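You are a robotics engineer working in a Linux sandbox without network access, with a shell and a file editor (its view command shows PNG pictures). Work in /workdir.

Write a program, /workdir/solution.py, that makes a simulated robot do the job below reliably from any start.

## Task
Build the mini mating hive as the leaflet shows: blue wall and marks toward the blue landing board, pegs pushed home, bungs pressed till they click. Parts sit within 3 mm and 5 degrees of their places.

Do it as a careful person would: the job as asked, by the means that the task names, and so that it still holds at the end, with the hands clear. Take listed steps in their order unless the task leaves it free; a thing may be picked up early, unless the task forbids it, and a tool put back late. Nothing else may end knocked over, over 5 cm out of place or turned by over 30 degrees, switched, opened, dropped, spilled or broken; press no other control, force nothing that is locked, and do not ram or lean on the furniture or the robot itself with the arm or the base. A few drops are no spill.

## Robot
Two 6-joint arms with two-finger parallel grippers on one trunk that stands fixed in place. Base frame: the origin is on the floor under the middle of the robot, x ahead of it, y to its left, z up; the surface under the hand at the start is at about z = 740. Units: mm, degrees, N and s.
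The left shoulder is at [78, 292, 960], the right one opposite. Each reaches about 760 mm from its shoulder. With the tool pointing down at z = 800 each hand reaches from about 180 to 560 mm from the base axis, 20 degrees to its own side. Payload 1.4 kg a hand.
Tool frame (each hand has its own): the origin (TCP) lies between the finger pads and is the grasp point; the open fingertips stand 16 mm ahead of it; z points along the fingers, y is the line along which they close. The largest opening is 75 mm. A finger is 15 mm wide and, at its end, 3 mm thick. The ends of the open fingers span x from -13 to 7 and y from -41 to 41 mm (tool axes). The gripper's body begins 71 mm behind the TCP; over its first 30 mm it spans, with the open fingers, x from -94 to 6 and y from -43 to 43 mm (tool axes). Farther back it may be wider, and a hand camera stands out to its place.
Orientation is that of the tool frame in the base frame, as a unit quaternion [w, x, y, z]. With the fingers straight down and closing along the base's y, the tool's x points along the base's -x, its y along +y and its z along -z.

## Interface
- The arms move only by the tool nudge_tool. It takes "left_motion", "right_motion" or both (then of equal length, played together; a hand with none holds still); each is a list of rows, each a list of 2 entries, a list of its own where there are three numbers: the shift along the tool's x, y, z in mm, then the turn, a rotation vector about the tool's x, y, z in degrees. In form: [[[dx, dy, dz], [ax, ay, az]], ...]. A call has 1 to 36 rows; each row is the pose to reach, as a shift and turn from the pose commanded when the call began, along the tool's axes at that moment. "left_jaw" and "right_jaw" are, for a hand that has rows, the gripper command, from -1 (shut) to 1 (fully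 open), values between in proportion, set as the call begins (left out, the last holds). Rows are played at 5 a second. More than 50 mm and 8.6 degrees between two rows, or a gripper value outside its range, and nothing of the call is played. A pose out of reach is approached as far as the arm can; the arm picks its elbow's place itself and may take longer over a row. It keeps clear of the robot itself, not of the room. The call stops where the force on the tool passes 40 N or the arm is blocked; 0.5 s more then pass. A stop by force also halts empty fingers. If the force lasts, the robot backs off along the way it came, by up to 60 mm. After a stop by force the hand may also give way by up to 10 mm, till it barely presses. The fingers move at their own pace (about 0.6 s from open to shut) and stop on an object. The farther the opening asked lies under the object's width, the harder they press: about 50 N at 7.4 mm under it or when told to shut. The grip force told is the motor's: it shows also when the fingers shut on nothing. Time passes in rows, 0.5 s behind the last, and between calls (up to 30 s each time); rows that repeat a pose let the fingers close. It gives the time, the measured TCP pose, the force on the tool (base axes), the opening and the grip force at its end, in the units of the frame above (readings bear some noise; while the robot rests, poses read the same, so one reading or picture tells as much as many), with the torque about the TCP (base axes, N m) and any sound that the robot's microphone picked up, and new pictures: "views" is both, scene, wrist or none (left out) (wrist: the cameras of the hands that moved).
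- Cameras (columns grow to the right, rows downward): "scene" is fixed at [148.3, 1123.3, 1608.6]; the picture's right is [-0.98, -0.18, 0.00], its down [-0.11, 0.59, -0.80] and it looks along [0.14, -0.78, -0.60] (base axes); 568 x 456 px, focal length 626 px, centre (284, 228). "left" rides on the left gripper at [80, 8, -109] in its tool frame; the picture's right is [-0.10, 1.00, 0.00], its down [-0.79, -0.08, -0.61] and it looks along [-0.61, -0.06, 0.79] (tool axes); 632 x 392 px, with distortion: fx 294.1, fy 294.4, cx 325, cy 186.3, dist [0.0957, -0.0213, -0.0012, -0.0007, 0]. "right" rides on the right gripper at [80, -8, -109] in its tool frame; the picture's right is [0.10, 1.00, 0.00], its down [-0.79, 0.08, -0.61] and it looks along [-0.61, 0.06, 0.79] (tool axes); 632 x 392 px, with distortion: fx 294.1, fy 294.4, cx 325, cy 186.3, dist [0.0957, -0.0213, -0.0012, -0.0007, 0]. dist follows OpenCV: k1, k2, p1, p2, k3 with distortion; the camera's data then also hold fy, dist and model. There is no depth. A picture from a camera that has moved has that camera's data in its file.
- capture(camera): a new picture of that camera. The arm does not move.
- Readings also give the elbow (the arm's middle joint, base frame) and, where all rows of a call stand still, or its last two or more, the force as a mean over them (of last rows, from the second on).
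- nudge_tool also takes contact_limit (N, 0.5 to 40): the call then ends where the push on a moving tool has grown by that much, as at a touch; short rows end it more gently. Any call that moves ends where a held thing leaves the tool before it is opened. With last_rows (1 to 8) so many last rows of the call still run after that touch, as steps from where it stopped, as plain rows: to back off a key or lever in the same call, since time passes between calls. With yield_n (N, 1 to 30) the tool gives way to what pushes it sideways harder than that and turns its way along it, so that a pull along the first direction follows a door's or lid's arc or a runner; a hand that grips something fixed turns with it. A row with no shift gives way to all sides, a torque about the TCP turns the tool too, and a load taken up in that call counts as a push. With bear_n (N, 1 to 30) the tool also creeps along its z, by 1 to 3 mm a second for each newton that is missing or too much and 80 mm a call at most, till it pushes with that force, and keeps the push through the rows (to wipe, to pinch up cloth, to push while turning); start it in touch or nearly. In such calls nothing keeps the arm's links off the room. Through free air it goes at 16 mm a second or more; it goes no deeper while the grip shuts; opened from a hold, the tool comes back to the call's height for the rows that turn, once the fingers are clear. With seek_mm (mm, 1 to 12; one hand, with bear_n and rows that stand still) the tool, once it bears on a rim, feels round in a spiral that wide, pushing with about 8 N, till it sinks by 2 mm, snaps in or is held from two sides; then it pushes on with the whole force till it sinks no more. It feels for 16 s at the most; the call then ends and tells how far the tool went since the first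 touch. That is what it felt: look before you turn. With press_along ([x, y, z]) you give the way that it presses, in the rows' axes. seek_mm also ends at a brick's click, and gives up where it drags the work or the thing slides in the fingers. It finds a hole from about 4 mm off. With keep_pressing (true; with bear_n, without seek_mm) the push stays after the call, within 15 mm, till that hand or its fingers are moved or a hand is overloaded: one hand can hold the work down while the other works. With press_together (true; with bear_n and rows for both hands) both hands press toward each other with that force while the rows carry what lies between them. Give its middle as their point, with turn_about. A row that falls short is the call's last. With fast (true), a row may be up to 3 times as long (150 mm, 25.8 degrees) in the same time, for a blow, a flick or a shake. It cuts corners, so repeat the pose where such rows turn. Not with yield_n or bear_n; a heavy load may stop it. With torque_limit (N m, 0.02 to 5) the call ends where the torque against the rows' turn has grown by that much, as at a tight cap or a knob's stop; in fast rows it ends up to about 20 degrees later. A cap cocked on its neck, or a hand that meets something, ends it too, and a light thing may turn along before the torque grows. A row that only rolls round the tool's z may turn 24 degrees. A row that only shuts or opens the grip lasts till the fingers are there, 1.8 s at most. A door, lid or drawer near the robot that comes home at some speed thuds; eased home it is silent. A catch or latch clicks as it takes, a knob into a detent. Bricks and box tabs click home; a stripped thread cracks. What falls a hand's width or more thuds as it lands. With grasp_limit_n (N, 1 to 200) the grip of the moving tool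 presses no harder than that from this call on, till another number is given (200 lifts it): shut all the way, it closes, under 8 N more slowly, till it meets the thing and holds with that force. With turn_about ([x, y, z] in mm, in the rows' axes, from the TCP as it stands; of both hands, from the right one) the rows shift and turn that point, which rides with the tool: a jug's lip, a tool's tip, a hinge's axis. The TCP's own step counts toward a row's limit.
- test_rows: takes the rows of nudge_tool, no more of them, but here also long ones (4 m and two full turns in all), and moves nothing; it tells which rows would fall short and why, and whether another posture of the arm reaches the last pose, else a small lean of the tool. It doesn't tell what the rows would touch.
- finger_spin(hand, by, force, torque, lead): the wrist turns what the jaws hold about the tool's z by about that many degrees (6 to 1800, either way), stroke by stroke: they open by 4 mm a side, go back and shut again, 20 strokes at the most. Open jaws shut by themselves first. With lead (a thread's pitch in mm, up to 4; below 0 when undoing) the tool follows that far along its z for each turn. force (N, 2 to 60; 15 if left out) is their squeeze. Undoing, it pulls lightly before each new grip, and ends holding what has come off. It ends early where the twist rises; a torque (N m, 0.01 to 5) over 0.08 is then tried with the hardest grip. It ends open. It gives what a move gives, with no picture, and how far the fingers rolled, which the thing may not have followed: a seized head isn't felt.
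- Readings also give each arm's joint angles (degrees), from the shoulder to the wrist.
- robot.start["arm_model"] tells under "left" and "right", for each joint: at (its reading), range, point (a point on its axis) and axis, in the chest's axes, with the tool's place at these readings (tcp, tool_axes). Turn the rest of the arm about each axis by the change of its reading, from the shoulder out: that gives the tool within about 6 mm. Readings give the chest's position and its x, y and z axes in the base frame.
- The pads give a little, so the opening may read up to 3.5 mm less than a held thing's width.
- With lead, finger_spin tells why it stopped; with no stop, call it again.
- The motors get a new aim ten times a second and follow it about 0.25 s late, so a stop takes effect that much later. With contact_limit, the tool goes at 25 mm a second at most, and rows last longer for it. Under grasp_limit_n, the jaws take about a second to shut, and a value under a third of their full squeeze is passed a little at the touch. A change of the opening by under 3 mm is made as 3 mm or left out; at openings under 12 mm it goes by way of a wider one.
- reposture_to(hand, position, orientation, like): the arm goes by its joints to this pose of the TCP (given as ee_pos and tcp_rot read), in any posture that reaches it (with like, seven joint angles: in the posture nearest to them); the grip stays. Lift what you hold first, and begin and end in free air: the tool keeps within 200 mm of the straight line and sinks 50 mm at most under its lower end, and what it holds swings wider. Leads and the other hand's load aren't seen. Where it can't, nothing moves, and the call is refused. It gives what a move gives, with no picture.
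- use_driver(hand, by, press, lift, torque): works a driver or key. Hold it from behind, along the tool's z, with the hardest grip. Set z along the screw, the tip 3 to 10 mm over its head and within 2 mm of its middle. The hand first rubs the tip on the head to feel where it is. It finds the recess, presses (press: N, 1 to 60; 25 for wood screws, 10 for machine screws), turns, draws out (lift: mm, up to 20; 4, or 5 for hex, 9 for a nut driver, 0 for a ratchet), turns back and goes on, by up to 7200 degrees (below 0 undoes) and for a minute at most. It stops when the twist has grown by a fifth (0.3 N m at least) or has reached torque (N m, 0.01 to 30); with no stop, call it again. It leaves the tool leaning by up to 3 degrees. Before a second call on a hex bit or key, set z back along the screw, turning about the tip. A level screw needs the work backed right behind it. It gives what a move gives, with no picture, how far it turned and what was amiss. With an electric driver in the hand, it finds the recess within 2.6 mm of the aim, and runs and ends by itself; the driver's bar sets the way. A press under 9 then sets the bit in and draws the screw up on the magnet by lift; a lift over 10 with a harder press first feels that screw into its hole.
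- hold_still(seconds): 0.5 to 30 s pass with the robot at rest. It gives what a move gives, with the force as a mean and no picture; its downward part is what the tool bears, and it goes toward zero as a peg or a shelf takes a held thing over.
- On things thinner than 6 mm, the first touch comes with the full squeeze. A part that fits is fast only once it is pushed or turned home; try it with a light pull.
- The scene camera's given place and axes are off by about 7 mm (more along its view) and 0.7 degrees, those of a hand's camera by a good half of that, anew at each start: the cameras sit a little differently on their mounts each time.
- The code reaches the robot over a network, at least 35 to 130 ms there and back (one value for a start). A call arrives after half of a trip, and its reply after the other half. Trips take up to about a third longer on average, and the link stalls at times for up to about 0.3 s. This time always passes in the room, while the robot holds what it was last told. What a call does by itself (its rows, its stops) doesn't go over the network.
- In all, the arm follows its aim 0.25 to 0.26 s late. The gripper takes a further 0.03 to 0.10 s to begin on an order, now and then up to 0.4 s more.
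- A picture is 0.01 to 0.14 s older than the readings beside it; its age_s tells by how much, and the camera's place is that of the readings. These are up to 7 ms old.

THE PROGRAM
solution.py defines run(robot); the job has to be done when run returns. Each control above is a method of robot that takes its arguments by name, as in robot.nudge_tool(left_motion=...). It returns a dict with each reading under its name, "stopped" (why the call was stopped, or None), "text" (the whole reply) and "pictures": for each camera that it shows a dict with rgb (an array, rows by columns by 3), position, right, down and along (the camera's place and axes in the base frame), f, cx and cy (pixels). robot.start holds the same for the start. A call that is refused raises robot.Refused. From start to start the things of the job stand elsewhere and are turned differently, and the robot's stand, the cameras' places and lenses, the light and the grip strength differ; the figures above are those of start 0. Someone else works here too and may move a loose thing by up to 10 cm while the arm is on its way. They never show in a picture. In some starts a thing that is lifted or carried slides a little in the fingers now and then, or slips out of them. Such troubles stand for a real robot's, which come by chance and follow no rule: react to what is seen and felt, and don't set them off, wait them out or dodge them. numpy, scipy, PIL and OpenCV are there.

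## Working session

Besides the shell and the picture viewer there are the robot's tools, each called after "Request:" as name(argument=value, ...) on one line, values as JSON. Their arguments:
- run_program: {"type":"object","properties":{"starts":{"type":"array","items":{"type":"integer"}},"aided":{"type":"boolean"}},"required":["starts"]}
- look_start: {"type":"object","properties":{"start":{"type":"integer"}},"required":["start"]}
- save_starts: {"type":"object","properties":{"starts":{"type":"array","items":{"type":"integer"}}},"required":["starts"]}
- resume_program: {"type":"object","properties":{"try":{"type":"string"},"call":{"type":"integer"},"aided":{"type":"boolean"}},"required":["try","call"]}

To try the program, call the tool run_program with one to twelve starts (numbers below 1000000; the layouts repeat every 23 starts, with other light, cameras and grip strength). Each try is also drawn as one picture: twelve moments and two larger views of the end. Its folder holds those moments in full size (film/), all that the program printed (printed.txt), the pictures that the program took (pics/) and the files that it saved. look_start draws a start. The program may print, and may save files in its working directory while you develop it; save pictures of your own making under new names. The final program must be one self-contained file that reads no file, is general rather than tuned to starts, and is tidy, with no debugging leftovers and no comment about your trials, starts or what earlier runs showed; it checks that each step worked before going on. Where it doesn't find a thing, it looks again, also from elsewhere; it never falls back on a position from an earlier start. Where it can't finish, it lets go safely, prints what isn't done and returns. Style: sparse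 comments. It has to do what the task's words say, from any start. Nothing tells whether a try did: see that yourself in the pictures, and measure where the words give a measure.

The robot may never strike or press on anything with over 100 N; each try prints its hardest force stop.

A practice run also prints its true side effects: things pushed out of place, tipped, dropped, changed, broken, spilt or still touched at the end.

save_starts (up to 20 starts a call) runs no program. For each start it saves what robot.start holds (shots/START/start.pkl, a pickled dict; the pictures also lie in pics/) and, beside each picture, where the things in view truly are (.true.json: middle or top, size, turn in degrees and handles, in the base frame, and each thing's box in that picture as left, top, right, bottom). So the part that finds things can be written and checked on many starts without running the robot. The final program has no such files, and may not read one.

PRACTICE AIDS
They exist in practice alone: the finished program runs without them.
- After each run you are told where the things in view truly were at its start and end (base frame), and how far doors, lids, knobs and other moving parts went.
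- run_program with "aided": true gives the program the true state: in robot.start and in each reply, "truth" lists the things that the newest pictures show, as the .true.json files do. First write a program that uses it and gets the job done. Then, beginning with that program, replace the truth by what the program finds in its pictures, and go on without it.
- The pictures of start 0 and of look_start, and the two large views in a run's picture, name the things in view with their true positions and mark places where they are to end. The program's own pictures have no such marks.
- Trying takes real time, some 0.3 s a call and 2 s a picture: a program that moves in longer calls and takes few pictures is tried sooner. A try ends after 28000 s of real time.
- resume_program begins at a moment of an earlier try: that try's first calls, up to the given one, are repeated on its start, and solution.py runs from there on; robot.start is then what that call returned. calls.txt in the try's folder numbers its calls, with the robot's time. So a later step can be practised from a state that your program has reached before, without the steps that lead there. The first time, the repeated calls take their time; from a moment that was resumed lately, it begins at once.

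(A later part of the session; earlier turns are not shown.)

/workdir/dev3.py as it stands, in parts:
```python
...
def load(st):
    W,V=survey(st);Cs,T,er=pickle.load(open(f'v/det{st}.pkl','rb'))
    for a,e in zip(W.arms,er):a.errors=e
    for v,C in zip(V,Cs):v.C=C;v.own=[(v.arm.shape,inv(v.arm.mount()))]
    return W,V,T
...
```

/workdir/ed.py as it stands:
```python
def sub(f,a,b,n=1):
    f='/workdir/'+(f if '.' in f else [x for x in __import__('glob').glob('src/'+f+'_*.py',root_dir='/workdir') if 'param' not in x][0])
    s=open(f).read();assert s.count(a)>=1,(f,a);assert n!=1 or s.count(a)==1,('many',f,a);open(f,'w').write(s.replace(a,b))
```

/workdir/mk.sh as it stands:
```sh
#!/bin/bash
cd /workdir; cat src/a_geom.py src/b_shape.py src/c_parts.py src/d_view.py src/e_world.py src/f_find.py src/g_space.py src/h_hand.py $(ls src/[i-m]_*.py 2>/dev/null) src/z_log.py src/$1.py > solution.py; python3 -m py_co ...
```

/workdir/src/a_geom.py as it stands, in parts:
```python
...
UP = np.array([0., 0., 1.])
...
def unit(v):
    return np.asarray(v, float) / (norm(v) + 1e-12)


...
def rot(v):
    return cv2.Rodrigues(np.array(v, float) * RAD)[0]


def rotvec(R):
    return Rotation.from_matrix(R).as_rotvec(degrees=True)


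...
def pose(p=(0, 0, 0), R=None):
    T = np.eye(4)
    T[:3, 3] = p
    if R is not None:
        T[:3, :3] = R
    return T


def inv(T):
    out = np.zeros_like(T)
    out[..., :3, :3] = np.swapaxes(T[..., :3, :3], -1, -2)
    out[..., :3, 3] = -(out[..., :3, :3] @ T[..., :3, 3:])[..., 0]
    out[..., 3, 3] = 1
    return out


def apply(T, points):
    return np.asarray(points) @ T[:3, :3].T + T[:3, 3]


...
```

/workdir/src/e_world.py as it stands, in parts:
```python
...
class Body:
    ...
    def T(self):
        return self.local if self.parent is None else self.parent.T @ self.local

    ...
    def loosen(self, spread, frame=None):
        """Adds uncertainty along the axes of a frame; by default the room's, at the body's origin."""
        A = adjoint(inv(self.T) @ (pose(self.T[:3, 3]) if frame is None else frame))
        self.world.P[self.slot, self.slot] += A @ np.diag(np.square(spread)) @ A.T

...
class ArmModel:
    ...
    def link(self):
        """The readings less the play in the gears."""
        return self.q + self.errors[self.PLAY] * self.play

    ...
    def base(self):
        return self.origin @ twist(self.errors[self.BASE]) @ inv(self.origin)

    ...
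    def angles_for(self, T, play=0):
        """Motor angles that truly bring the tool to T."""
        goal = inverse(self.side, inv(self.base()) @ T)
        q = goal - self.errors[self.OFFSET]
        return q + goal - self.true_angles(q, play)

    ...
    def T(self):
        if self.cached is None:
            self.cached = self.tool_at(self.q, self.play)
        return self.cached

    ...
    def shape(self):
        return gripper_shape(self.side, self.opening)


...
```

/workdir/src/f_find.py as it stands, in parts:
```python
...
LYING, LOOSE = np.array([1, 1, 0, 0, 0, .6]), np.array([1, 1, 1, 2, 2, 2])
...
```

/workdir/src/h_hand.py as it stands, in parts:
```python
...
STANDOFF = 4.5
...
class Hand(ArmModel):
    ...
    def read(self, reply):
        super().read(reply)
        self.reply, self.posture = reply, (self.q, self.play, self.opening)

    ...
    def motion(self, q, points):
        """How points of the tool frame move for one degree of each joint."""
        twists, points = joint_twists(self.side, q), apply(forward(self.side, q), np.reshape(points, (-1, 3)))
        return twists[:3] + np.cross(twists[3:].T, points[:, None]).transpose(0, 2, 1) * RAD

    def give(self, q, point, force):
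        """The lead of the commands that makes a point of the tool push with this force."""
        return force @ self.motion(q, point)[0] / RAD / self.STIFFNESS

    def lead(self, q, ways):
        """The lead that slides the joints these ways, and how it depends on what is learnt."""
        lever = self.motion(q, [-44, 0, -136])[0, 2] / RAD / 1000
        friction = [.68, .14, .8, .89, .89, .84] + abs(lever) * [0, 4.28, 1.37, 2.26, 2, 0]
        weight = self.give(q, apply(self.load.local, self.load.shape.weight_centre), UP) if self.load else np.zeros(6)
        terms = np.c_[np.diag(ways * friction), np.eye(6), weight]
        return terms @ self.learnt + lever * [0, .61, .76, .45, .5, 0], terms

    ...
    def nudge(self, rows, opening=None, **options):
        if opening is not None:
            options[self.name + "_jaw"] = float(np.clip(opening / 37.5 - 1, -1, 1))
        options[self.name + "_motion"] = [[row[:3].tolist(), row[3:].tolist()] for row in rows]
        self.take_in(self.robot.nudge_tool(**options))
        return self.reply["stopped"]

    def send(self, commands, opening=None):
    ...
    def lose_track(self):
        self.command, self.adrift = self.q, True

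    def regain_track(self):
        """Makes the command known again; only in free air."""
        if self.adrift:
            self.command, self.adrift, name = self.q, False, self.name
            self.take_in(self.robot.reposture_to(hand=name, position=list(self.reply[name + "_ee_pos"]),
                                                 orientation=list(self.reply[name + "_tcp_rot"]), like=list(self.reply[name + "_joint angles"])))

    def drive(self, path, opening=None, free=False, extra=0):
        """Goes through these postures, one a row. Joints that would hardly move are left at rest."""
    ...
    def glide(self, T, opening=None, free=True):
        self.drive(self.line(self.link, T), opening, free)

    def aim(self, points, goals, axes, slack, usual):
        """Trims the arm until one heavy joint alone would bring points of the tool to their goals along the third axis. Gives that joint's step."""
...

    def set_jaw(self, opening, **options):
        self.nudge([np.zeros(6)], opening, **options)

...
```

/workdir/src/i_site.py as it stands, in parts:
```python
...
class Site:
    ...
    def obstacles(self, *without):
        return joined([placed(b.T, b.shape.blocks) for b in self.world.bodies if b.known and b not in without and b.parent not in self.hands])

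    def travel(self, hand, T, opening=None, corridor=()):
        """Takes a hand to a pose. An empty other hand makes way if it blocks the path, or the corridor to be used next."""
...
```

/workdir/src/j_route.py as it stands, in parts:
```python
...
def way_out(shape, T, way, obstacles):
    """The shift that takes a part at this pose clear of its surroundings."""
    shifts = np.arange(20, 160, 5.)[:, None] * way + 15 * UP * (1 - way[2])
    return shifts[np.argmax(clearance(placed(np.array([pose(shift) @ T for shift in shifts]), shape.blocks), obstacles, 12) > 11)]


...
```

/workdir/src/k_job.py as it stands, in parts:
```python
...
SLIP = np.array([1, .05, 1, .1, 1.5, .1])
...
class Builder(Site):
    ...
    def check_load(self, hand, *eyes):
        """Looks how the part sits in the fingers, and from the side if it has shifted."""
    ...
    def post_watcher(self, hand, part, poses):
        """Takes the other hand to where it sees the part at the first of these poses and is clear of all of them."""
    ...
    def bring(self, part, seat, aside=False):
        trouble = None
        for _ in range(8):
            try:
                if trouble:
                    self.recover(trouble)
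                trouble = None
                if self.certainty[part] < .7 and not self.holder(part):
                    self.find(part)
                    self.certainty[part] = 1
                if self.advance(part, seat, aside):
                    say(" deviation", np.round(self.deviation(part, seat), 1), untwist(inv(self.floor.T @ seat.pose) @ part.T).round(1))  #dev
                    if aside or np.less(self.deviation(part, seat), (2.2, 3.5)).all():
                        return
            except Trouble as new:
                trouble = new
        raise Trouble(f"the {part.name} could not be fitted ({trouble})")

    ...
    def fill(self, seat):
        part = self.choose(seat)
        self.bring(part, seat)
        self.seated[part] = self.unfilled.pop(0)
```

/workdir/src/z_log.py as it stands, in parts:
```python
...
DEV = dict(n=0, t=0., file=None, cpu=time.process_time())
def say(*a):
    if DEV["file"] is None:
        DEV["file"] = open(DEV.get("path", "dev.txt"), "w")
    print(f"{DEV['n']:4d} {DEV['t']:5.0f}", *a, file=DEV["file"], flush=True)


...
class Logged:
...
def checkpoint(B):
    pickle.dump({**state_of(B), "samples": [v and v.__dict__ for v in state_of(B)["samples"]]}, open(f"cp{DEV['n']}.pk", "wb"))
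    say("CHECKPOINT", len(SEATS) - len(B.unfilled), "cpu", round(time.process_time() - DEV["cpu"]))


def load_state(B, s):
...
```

View /workdir/v/a.png

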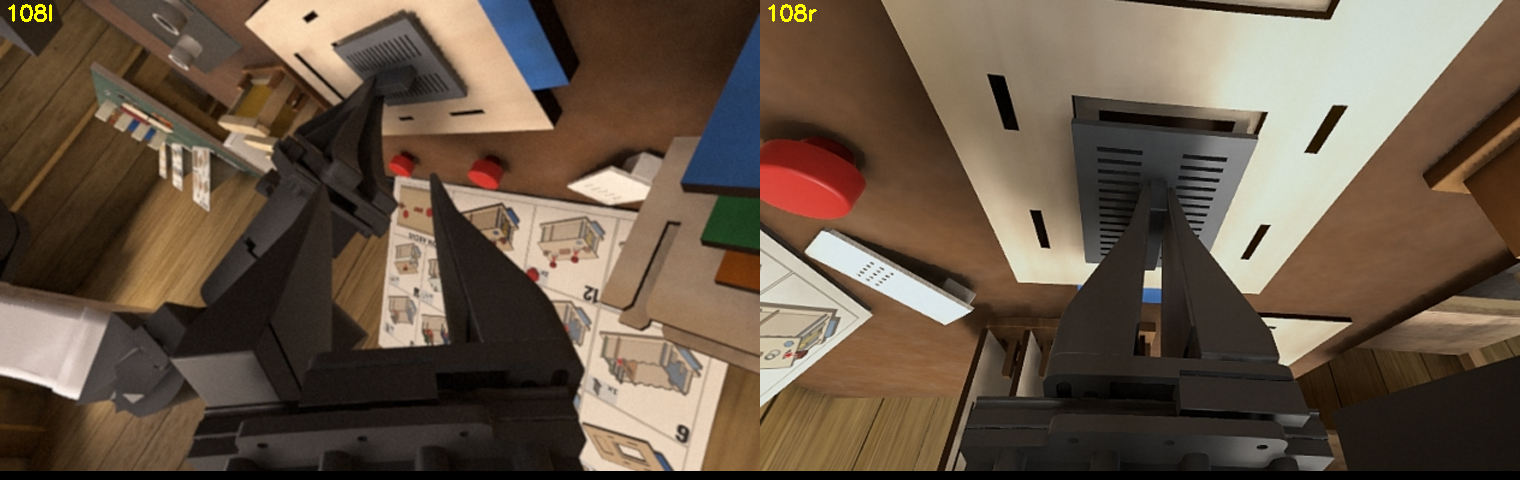

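```bash
cd /workdir && python3 - <<'E'
from ed import sub
sub('k',"if self.certainty[part] < .7 and","if self.certainty.get(part, 1) < .7 and")
sub('h','''    def set_jaw(self''','''    def swing(self, point, way):
        """The turn of the wrist that shifts a point of the tool by 1 mm along a way, seen from above."""
        return np.r_[0, 0, 0, np.linalg.solve(self.motion(self.link, point)[0, :2, 3:5], way[:2]), 0]

    def lean_on(self, step, swing, shares):
        """Presses on by a step of the heavy joints while the wrist swings by these shares."""
        q, before = self.link, self.command
        commands = [q + step + swing * share + self.lead(q, np.sign(step + swing * bool(share)))[0] for share in shares]
        self.send(np.array(commands + commands[-1:]))

    def set_jaw(self''')
s=open('src/z_log.py').read()
s+='''

def resume(B):
    import glob
    q = np.r_[B.hands[0].q, B.hands[1].q]
    best = min(((abs(np.r_[s["hands"][0]["q"], s["hands"][1]["q"]] - q).max(), -int(f.split("/")[-2][:3]), f) for f in glob.glob("/workdir/runs/0[12][0-9]*/cp*.pk") + glob.glob("/workdir/runs/0[3-9]*/cp*.pk") + glob.glob("/workdir/runs/1*/cp*.pk")
                if int(f.split("/")[-2][:3]) >= 19 for s in [pickle.load(open(f, "rb"))]))
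    load_state(B, pickle.load(open(best[2], "rb")))
    say("resumed", best)
'''
open('src/z_log.py','w').write(s)
E
cat > src/t12.py <<'E'

def trial_put(self, hand, base, seat, stop=0.):
    part, way, corners = hand.load, seat.way, hand.load.shape.vertices
    axes = np.array([np.cross([0, 1, 0], way), [0, 1, 0], way]); depths = apply(seat.pose, corners) @ way; gate = seat.gates[0]
    front = corners[depths < depths.min() + (4.5 if part.name != "screen" else 1)]; foot = (front.min(0) + front.max(0)) / 2 * [1, 1, 0]
    def goal(height=0., aside=(0, 0), lean=np.zeros(3)):
        P = pose(apply(seat.pose, foot))
        return base.T @ pose(np.r_[aside, height] @ axes) @ P @ pose(R=rot(lean)) @ inv(P) @ seat.pose
    tool = lambda *w: goal(*w) @ inv(part.local)
    def where():
        return np.r_[(apply(part.T, foot) - apply(goal(), foot)) @ base.T[:3, :3], rotvec(base.T[:3, :3].T @ part.T[:3, :3] @ seat.pose[:3, :3].T)].round(1)
    out = way_out(part.shape, goal(), base.T[:3, :3] @ way, self.obstacles(part)); hover = pose(out) @ goal()
    self.travel(hand, hover @ inv(part.local)); part.loosen(SLIP * 2, hand.T); base.loosen(LYING * 2)
    eyes = self.post_watcher(hand, part, np.array([goal(gate + 3), hover, goal(gate / 2), goal(stop)]))
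    self.check_load(hand, *eyes); say("TR q", hand.link.round())
    snug = np.array([1, 1] if part.name == "screen" else [0, 1]); R = np.random.default_rng(3)
    for k in range(12):
        mode = ("lean", "flat", "seek")[k % 3]; err = R.normal(size=2) * .6; t0 = DEV["t"]
        point = apply(part.local, foot); ss = [np.r_[snug * sg, 0] for sg in ((1, 1), (1, -1), (-1, 1), (-1, -1))]
        s = max(ss, key=lambda s: hand.motion(hand.link, point)[0, 2] @ hand.swing(point, base.T[:3, :3] @ s))
        aside = err - (1.5 * s[:2] if mode != "seek" else 0); lean = np.cross(UP, s / np.array([1.4, 1, 1])) * (2.5 if mode == "lean" else 0)
        hand.glide(tool(gate + STANDOFF + 2, aside, lean), free=k == 0); base.loosen(LYING); self.check_load(hand, *eyes); f0 = base.T[:3, 3]
        step = hand.aim(apply(part.local, front), apply(goal(gate, aside, lean), front), axes @ base.T[:3, :3].T, np.r_[np.maximum(seat.slack, .9), 2], hand.angles_for(tool(gate, aside, lean)))
        say("TR", k, mode, "err", err.round(1), "s", s[:2], "at", where())
        hand.drive(hand.link + np.outer([.4, .8, 1], step * 1.2)); say("TR    landed", where())
        if mode == "seek":
            hand.nudge([np.zeros(6)] * 2, bear_n=8, seek_mm=4, press_along=(hand.T[:3, :3].T @ -UP).tolist())
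            say("TR    sought", where(), hand.reply["text"][:hand.reply["text"].index("t: ")][:300], hand.reply["stopped"], round(DEV["t"] - t0))
            up = hand.T[:3, :3].T @ UP
            hand.nudge([np.r_[up * d, 0, 0, 0] for d in (8, 16, 24, 32, 40, 46)]); hand.lose_track(); hand.regain_track()
        else:
            push = np.eye(6)[1] * hand.give(hand.link, point, -2 * UP)[1]
            for amount in (7, 10):
                hand.lean_on(push, hand.swing(point, base.T[:3, :3] @ unit(s)), np.linspace(0, amount, 7)); say("TR    swept", where())
                if where()[2] < gate - 1.5: break
            if where()[2] < gate - 1:
                hand.glide(tool(max(gate - 9, -2)), free=False); say("TR    lowered", where(), round(DEV["t"] - t0))
            hand.glide(pose(UP * (gate + 8 - where()[2])) @ hand.T, free=False)
        base.loosen(LYING * 2); self.check_load(hand, *eyes); say("TR    floor moved", (base.T[:3, 3] - f0).round(1))
    Builder.put0(self, hand, base, seat, stop)
Builder.put0, Builder.put = Builder.put, trial_put
def run(robot):
    B = Builder(Logged(robot))
    try:
        resume(B); B.fill(B.unfilled[0]); checkpoint(B)
    except Exception as e:
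        say(traceback.format_exc()); print(repr(e))
E
./mk.sh t12
```

```text
(no output)
```

Request:
resume_program(try="019_start0", call=97, aided=true)

```text
start 0: the program ran to its end; ended at 537 s after 173 calls; force stops 0; side effects: none; picture: runs/020_start0/film.png
truly, at the start (base frame, mm): hive floor middle [395.0, 73.0, 747.0], turned -91.0 degrees; long side wall middle [475.0, 361.0, 807.0], turned -96.0 degrees; long side wall middle [508.0, 357.0, 807.0], turned -96.0 degrees; entrance wall middle [373.0, 372.0, 811.0], turned -96.0 degrees; vent wall middle [406.0, 369.0, 811.0], turned -96.0 degrees; feeder partition middle [442.0, 365.0, 800.0], turned -96.0 degrees; floor screen middle [229.0, 190.0, 750.0], turned 6.0 degrees; feeder cup middle [485.0, -299.0, 788.0], turned -70.0 degrees; feeder ladder middle [490.0, -427.0, 789.0], turned 71.0 degrees; mini frame middle [491.0, -163.0, 788.0], turned -91.0 degrees; mini frame middle [529.0, -163.0, 788.0], turned -91.0 degrees; mini frame middle [567.0, -164.0, 788.0], turned -91.0 degrees; mini frame middle [605.0, -164.0, 788.0], turned -91.0 degrees; entrance slide middle [211.0, 104.0, 798.0], turned -96.0 degrees; vent slide middle [540.0, 148.0, 744.0], turned 4.0 degrees; inner cover middle [333.0, -209.0, 751.0], turned -95.0 degrees
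truly, at the end (base frame, mm): hive floor middle [395.0, 73.0, 747.0], turned -91.0 degrees; long side wall middle [455.0, 60.0, 798.0], turned -91.0 degrees; long side wall middle [508.0, 357.0, 807.0], turned -96.0 degrees; entrance wall middle [373.0, 372.0, 811.0], turned -96.0 degrees; vent wall middle [406.0, 369.0, 811.0], turned -96.0 degrees; feeder partition middle [442.0, 365.0, 800.0], turned -96.0 degrees; floor screen middle [395.0, 84.0, 760.0], turned -91.0 degrees; feeder cup middle [485.0, -299.0, 788.0], turned -70.0 degrees; feeder ladder middle [490.0, -427.0, 789.0], turned 71.0 degrees; mini frame middle [491.0, -163.0, 788.0], turned -91.0 degrees; mini frame middle [529.0, -163.0, 788.0], turned -91.0 degrees; mini frame middle [567.0, -164.0, 788.0], turned -91.0 degrees; mini frame middle [605.0, -164.0, 788.0], turned -91.0 degrees; entrance slide middle [211.0, 104.0, 798.0], turned -96.0 degrees; vent slide middle [540.0, 148.0, 744.0], turned 4.0 degrees; inner cover middle [333.0, -209.0, 751.0], turned -95.0 degrees
```

Request:
resume_program(try="019_start14", call=61, aided=true)

```text
start 14: the program ran to its end; ended at 614 s after 242 calls; force stops 0; side effects: mn screen is still touched; picture: runs/021_start14/film.png
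truly, at the start (base frame, mm): hive floor middle [392.0, 128.0, 747.0], turned -89.0 degrees; long side wall middle [478.0, 430.0, 807.0], turned -90.0 degrees; long side wall middle [511.0, 430.0, 807.0], turned -90.0 degrees; entrance wall middle [376.0, 430.0, 811.0], turned -90.0 degrees; vent wall middle [409.0, 430.0, 811.0], turned -90.0 degrees; feeder partition middle [445.0, 430.0, 800.0], turned -90.0 degrees; floor screen middle [232.0, 207.0, 750.0], turned 91.0 degrees; feeder cup middle [438.0, -244.0, 788.0], turned 179.0 degrees; feeder ladder middle [627.0, -141.0, 789.0], turned 91.0 degrees; mini frame middle [374.0, -105.0, 788.0], turned -97.0 degrees; mini frame middle [412.0, -110.0, 788.0], turned -97.0 degrees; mini frame middle [449.0, -114.0, 788.0], turned -97.0 degrees; mini frame middle [487.0, -119.0, 788.0], turned -97.0 degrees; entrance slide middle [190.0, 106.0, 798.0], turned -92.0 degrees; vent slide middle [556.0, 256.0, 744.0], turned -133.0 degrees; inner cover middle [262.0, -224.0, 751.0], turned -89.0 degrees
truly, at the end (base frame, mm): hive floor middle [398.0, 131.0, 747.0], turned -87.0 degrees; long side wall middle [478.0, 430.0, 807.0], turned -90.0 degrees; long side wall middle [511.0, 430.0, 807.0], turned -90.0 degrees; entrance wall middle [376.0, 430.0, 811.0], turned -90.0 degrees; vent wall middle [409.0, 430.0, 811.0], turned -90.0 degrees; feeder partition middle [445.0, 430.0, 800.0], turned -90.0 degrees; floor screen middle [401.0, 154.0, 766.0], turned 93.0 degrees; feeder cup middle [438.0, -244.0, 788.0], turned 179.0 degrees; feeder ladder middle [627.0, -141.0, 789.0], turned 91.0 degrees; mini frame middle [374.0, -105.0, 788.0], turned -97.0 degrees; mini frame middle [412.0, -110.0, 788.0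], turned -97.0 degrees; mini frame middle [449.0, -114.0, 788.0], turned -97.0 degrees; mini frame middle [487.0, -119.0, 788.0], turned -97.0 degrees; entrance slide middle [190.0, 106.0, 798.0], turned -92.0 degrees; vent slide middle [556.0, 256.0, 744.0], turned -133.0 degrees; inner cover middle [262.0, -224.0, 751.0], turned -89.0 degrees
IndexError('list index out of range')
```

```bash
cd /workdir; ls runs | tail -3; for r in $(ls runs | tail -2); do grep -v "see\|in hand\|aim" runs/$r/dev.txt | cut -c1-230 | head -75; done
```

```text
019_start14
020_start0
021_start14
  97   212 resumed (np.float64(0.03811330455331685), -19, '/workdir/runs/019_start0/cp97.pk')
  97   212  pick long wall left seat 0.8 lean 0 w 5.0 [-34.   0. 101.   0. 180.   0.]
 102   223    at grasp [ 2.4 -0.4 -1.3 -0.2  0.4 -0.1]
 103   224    at grasp [-0.5 -0.4 -0.8  0.1 -0.   0. ]
 104   225    width 4.3 5.0 50.2
 106   228  move long wall left seat 0.1
 109   238 TR q [ 31.  53.  54.  77.  89. -59.]
 112   242 TR 0 lean err [ 1.2 -1.5] s [ 0 -1] at [ 1.8  1.9 19.2  3.1 -0.1  0. ]
 113   243 TR    landed [ 0.9  1.3 16.8  2.8  0.2 -0.1]
 114   245 TR    swept [ 0.8 -4.4 13.4  1.6  0.2 -0.1]
 115   248 TR    swept [ 0.7 -6.6 13.5  1.1  0.2 -0.1]
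 117   250 TR    floor moved [-0.   0.1  0. ]
 120   254 TR 1 flat err [ 0.3 -0.3] s [ 0 -1] at [ 2.   3.6 19.1  0.5 -0.4 -0. ]
 121   256 TR    landed [ 1.1  2.5 15.7  0.1 -0.1 -0. ]
 122   258 TR    swept [ 0.7 -1.7 12.5 -0.8 -0.  -0. ]
 123   260 TR    swept [ 0.3 -2.2 12.5 -0.9  0.1 -0. ]
 124   262 TR    lowered [-0.2  0.   4.3  0.1 -0.1 -0. ] 12
 126   265 TR    floor moved [-0.1 -0.   0. ]
 130   270 TR    landed [-0.   0.5 16.3  0.2 -0.1 -0. ]
 131   289 TR    sought [-2.3  1.6 -1.3  0.6  0.2 -0. ]  None 24
 134   292 TR    floor moved [0.2 0.2 0. ]
 137   296 TR 3 lean err [-1.2 -0.1] s [ 0 -1] at [ 1.   3.3 17.7  2.8 -0.6  0. ]
 138   298 TR    landed [ 0.   2.1 13.8  2.4 -0.2  0. ]
 139   300 TR    swept [-1.1 -1.3 10.5  1.6  0.   0. ]
 140   302 TR    lowered [ 0.3 -0.   5.4  0.  -0.2  0. ] 10
 142   304 TR    floor moved [-0.1  0.2  0. ]
 145   308 TR 4 flat err [-0.5  2. ] s [ 0 -1] at [ 1.3  6.  19.2  0.5 -0.7  0.1]
 146   310 TR    landed [ 0.6  5.2 16.5  0.2 -0.5  0.1]
 147   312 TR    swept [-0.9  2.8 13.8 -0.3 -0.2  0.1]
 148   314 TR    swept [-1.2  2.1 13.8 -0.5 -0.1  0.1]
 150   317 TR    floor moved [-0.1  0.   0. ]
 154   322 TR    landed [-0.7  1.  14.9  0.2  0.5 -0.1]
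 155   340 TR    sought [-2.4  1.3 -1.3  0.2  0.9 -0. ]  None 24
 158   344 TR    floor moved [ 0.2 -0.   0. ]
 161   348 TR 6 lean err [-0.2 -0.4] s [ 0 -1] at [ 1.2  3.9 20.3  2.9 -0.5  0.1]
 162   350 TR    landed [-0.7  1.  12.4  2.   0.   0.1]
 163   352 TR    swept [-1.4 -1.5  8.7  1.4  0.2  0.1]
 164   354 TR    lowered [-0.2 -0.2  6.   0.1  0.1 -0.1] 10
 166   356 TR    floor moved [0.1 0.1 0. ]
 169   360 TR 7 flat err [-0.6 -0.2] s [ 0 -1] at [ 0.8  3.6 20.4  0.6 -0.4 -0. ]
 170   362 TR    landed [-0.6  1.5 13.8 -0.1  0.  -0. ]
 171   364 TR    swept [-1.2  0.  13.8 -0.5  0.2 -0. ]
 172   366 TR    swept [-1.5 -0.5 13.8 -0.5  0.2 -0. ]
 174   369 TR    floor moved [-0.2  0.   0. ]
 178   374 TR    landed [ 0.6  0.2 13.8 -0.1  0.2 -0.2]
 179   393 TR    sought [-2.7  1.7 -1.1  0.3  0.9 -0.1]  None 24
 182   396 TR    floor moved [0.1 0.1 0. ]
 185   401 TR 9 lean err [ 0.6 -0.1] s [ 0 -1] at [ 2.3  2.9 18.2  2.7 -0.6 -0. ]
 186   402 TR    landed [ 1.   1.5 13.7  2.1 -0.2  0. ]
 187   404 TR    swept [-0.5 -1.5 10.   1.4  0.1  0. ]
 188   406 TR    lowered [ 0.1 -0.2  5.6 -0.  -0.1 -0.2] 10
 190   409 TR    floor moved [0.1 0.  0. ]
 193   413 TR 10 flat err [0.  0.9] s [ 0 -1] at [ 1.2  4.  19.   0.5 -0.4  0.1]
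 194   414 TR    landed [ 0.9  3.6 17.2  0.3 -0.3  0. ]
 195   416 TR    swept [-0.3  0.5 13.6 -0.5 -0.   0.1]
 196   418 TR    swept [-0.6 -0.1 13.5 -0.6  0.   0.1]
 198   421 TR    floor moved [-0.1 -0.   0. ]
 202   427 TR    landed [ 0.6  0.5 14.3  0.   0.2 -0.2]
 203   445 TR    sought [-2.3  1.4 -1.5  0.2  0.8 -0.1]  None 24
 206   448 TR    floor moved [0.2 0.  0. ]
 211   456    line 18.1 [ 0.65  0.29 17.95  0.08 -0.08 -0.31] floor [394.   64.8 740. ]
 218   466    line 18.8 [-0.82  1.95 18.27  0.39  0.26 -0.11] floor [394.   64.8 740. ]
 224   474    line 18.7 [ 0.38  1.92 18.66  0.38 -0.03 -0.12] floor [394.   64.8 740. ]
 225   476    entered 15.5 [ 2.66  2.43 14.38  0.49 -0.53 -0.  ] floor [394.   64.8 740. ]
 227   478    line 17.5 [ 0.3  -0.53 17.45 -0.14  0.04 -0.05] floor [394.   64.8 740. ]
 236   490    line 19.1 [ 3.04  1.5  18.03  0.27 -0.54  0.09] floor [394.   64.8 740. ]
 240   495    line 19.2 [ 2.83  2.1  18.55  0.54 -0.3   0.05] floor [394.   64.8 740. ]
 246   505    entered 14.3 [ 1.69  1.37 13.82  0.53 -0.22 -0.15] floor [394.   64.8 740. ]
 248   507    line 17.4 [-0.02  0.54 17.11  0.13  0.12 -0.08] floor [394.   64.8 740. ]
 254   515    line 17.9 [-0.74  1.25 17.4   0.38  0.24 -0.07] floor [394.   64.8 740. ]
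 260   523    line 17.9 [-0.83  1.61 17.4   0.1  -0.24 -0.18] floor [394.   64.8 740. ]
 265   531    entered 9.5 [-0.12  0.42  9.37  0.15 -0.08  0.06] floor [394.   64.8 740. ]
 266   532    lowered 0.6 [-0.71  0.4   0.46  0.07  0.07  0.06] floor [394.   64.8 740. ]
 270   537  deviation [0.2 0.2] [-0.1 -0.3 -0.1 -0.2 -0.1  0. ]
 270   537 CHECKPOINT 2 cpu 9
  61   144 resumed (np.float64(0.023061453926572995), -19, '/workdir/runs/019_start14/cp61.pk')
  61   144  pick screen right seat 1.3 lean 0 w 7.6 [-23.   0.  23.   0. 165.  -0.]
  67   159    at grasp [ -5.7  -5.2 -12.7   0.3  -1.    0.2]
  68   161    at grasp [ -6.3  -5.1 -12.5   0.6  -1.    0.4]
  69   162    at grasp [ -6.5  -5.  -12.4   0.5  -1.   -0. ]
  70   164  TROUBLE Mislaid('the screen is not where it was thought to be')
  70   164  find screen
  79   190   search screen 0.75 True [232. 206. 739.] [ 0. -0. 91.]
  79   190  pick screen right seat 1.3 lean 0 w 7.6 [-23.   0.  23.   0. 165.  -0.]
  85   205    at grasp [ 1.7 -0.8  1.2 -0.   0.2  0.1]
  86   206    at grasp [-2.9 -2.7 -2.9  0.1 -0.3  0.1]
  87   208    at grasp [-3.4 -2.3 -3.4  0.3 -0.7  0.3]
  88   210  TROUBLE Mislaid('the screen is not where it was thought to be')
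  88   210  find screen
  97   236   search screen 0.75 True [234. 206. 740.] [ 0.  0. 92.]
  97   236  pick screen right seat 1.2 lean 0 w 7.6 [ -2.   0.  23.   0. 150.   0.]
 103   251    at grasp [ 0.6 -0.1  0.1  0.2  0.1  0.1]
 104   252    width 7.0 7.6 57.6
 106   255  move screen right seat 0.2
 109   262 TR q [ 48.  57.  63.  35.  69. -37.]
 115   271 TR 0 lean err [ 1.2 -1.5] s [-1  1] at [ 1.4 -2.   8.1 -2.9 -0.8 -0. ]
 116   272 TR    landed [ 1.6 -2.4  7.1 -3.  -0.8 -0. ]
 117   275 TR    swept [-3.3  2.2  6.  -2.2  0.1 -0.1]
 118   277 TR    swept [-5.2  3.4  5.6 -2.1  0.3  0. ]
 120   279 TR    floor moved [1.1 0.1 0. ]
 124   285 TR 1 flat err [ 0.3 -0.3] s [-1 -1] at [ 0.4  2.1 10.9 -0.2  0.7  0.2]
 125   286 TR    landed [ 2.2  0.4  4.3 -0.7  0.2  0.3]
 126   289 TR    swept [-2.6  0.1  3.6 -1.2  1.7  0.7]
 127   291 TR    swept [-8.9  0.4  3.5 -1.9  3.7  1.3]
 128   292 TR    lowered [-4.4  0.1  4.2 -0.   1.1  0.3] 13
 130   295 TR    floor moved [ 0.1 -0.   0. ]
 136   303 TR    landed [ 0.3 -0.5  4.4 -0.3 -0.  -0.3]
 137   322 TR    sought [-6.6 -0.6  0.6  1.   5.9  0.3]  None 27
 140   325 TR    floor moved [2.2 0.8 0. ]
 145   332 TR 3 lean err [-1.2 -0.1] s [-1  1] at [-0.8 -1.   8.6 -2.5 -1.4 -0.5]
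 146   334 TR    landed [-0.8 -1.1  8.  -2.5 -1.4 -0.5]
 147   336 TR    swept [-6.2  4.9  7.1 -1.  -0.4 -0.6]
 148   338 TR    swept [-11.   11.3   5.2   0.4   0.5  -0.8]
 150   340 TR    floor moved [ 0. -0.  0.]
 153   345 TR 4 flat err [-0.5  2. ] s [-1  1] at [-0.6  1.7  8.4  0.3  0.2 -0. ]
 154   347 TR    landed [-0.   1.2  6.5  0.3  0.1 -0. ]
 155   349 TR    swept [-3.8  5.1  4.9  1.1  0.9 -0.1]
 156   351 TR    swept [-9.4 11.2  5.3  2.5  2.1 -0.1]
 158   353 TR    floor moved [-0.   0.1  0. ]
 163   360 TR    landed [ 1.  -0.8  5.  -0.1 -0.2  0.2]
 164   379 TR    sought [ 0.4  2.6 -0.5  0.2  5.5  0.9]  None 25
 167   382 TR    floor moved [ 0.3 -0.2  0. ]
 175   393 TR 6 lean err [-0.2 -0.4] s [-1  1] at [ 1.  -1.4  7.6 -2.  -1.5  0.5]
 176   395 TR    landed [ 1.1 -1.6  7.3 -2.  -1.5  0.5]
 177   397 TR    swept [-2.3  1.1  6.3 -1.4 -0.7  0.6]
 178   399 TR    swept [-10.1   8.7   5.5   0.2   1.    0.7]
 180   401 TR    floor moved [0.1 0.3 0. ]
 183   406 TR 7 flat err [-0.6 -0.2] s [-1  1] at [ 0.  -0.8  6.6  0.5  0.5 -0.1]
 184   407 TR    landed [ 0.2 -0.6  5.5  0.6  0.4 -0.2]
 185   409 TR    swept [-1.7  0.3  4.   0.8  0.9 -0.1]
 186   412 TR    swept [-3.9  0.7  3.4  0.8  1.4 -0. ]
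 187   413 TR    lowered [-3.9  0.3  3.4  0.2  0.9  0.1] 12
 189   416 TR    floor moved [ 0.  -0.1  0. ]
 194   423 TR    landed [ 1.  -0.5  4.6  0.  -0.3  0. ]
 195   441 TR    sought [-11.3  -1.4   0.3   1.5   4.9  -0.3]  None 25
 198   444 TR    floor moved [0.3 0.4 0. ]
 203   451 TR 9 lean err [ 0.6 -0.1] s [-1  1] at [ 1.8 -1.2  8.8 -2.  -1.6 -0. ]
 204   453 TR    landed [ 2.3 -1.5  7.8 -2.  -1.7 -0.1]
 205   455 TR    swept [-0.3  1.   6.7 -1.5 -1.1 -0. ]
 206   457 TR    swept [-5.5  7.5  4.7 -0.   0.  -0.1]
 208   459 TR    floor moved [ 0.1 -0.   0. ]
 211   464 TR 10 flat err [0.  0.9] s [-1  1] at [-0.8  0.8 11.9  0.5  0.7  0.2]
 212   465 TR    landed [ 0.5 -0.3  6.8  0.2  0.4  0.1]
 213   468 TR    swept [-1.   0.6  4.3  0.3  0.7  0.1]
 214   470 TR    swept [-3.1  0.8  3.3  0.3  1.2  0.1]
 215   471 TR    lowered [-5.5 -1.   4.2  0.6  0.9  0.5] 12
 217   474 TR    floor moved [ 0.1 -0.1  0. ]
 221   479 TR    landed [-0.2 -0.4  4.7 -0.8  0.6 -0.1]
 222   498 TR    sought [-6.3  2.2 -0.1  0.8  6.  -0.6]  None 24
 229   509   search screen 0.64 True [394. 142. 756.] [-0.  0. 91.]
```

```bash
cd /workdir && wc -l src/*.py && ls runs | tail -20
```

```text
   171 src/a_geom.py
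   119 src/b_shape.py
   107 src/c_param.py
   140 src/c_parts.py
   162 src/d_view.py
   238 src/e_world.py
    37 src/exp.py
   284 src/f_find.py
   182 src/g_space.py
   185 src/h_hand.py
   213 src/i_site.py
   183 src/j_route.py
   255 src/k_job.py
    38 src/kin.py
    29 src/t1.py
    51 src/t10.py
    29 src/t11.py
    47 src/t12.py
    32 src/t2.py
    25 src/t3.py
    46 src/t4.py
    19 src/t5.py
    25 src/t6.py
    18 src/t7.py
    27 src/t8.py
    17 src/t9.py
   101 src/vis0.py
    81 src/z_log.py
  2861 total
012_start21
012_start22
013_start0
014_start0
014_start14
014_start4
015_start0
015_start14
015_start4
016_start10
016_start3
016_start5
017_start10
017_start3
017_start5
018_start3
019_start0
019_start14
020_start0
021_start14
```

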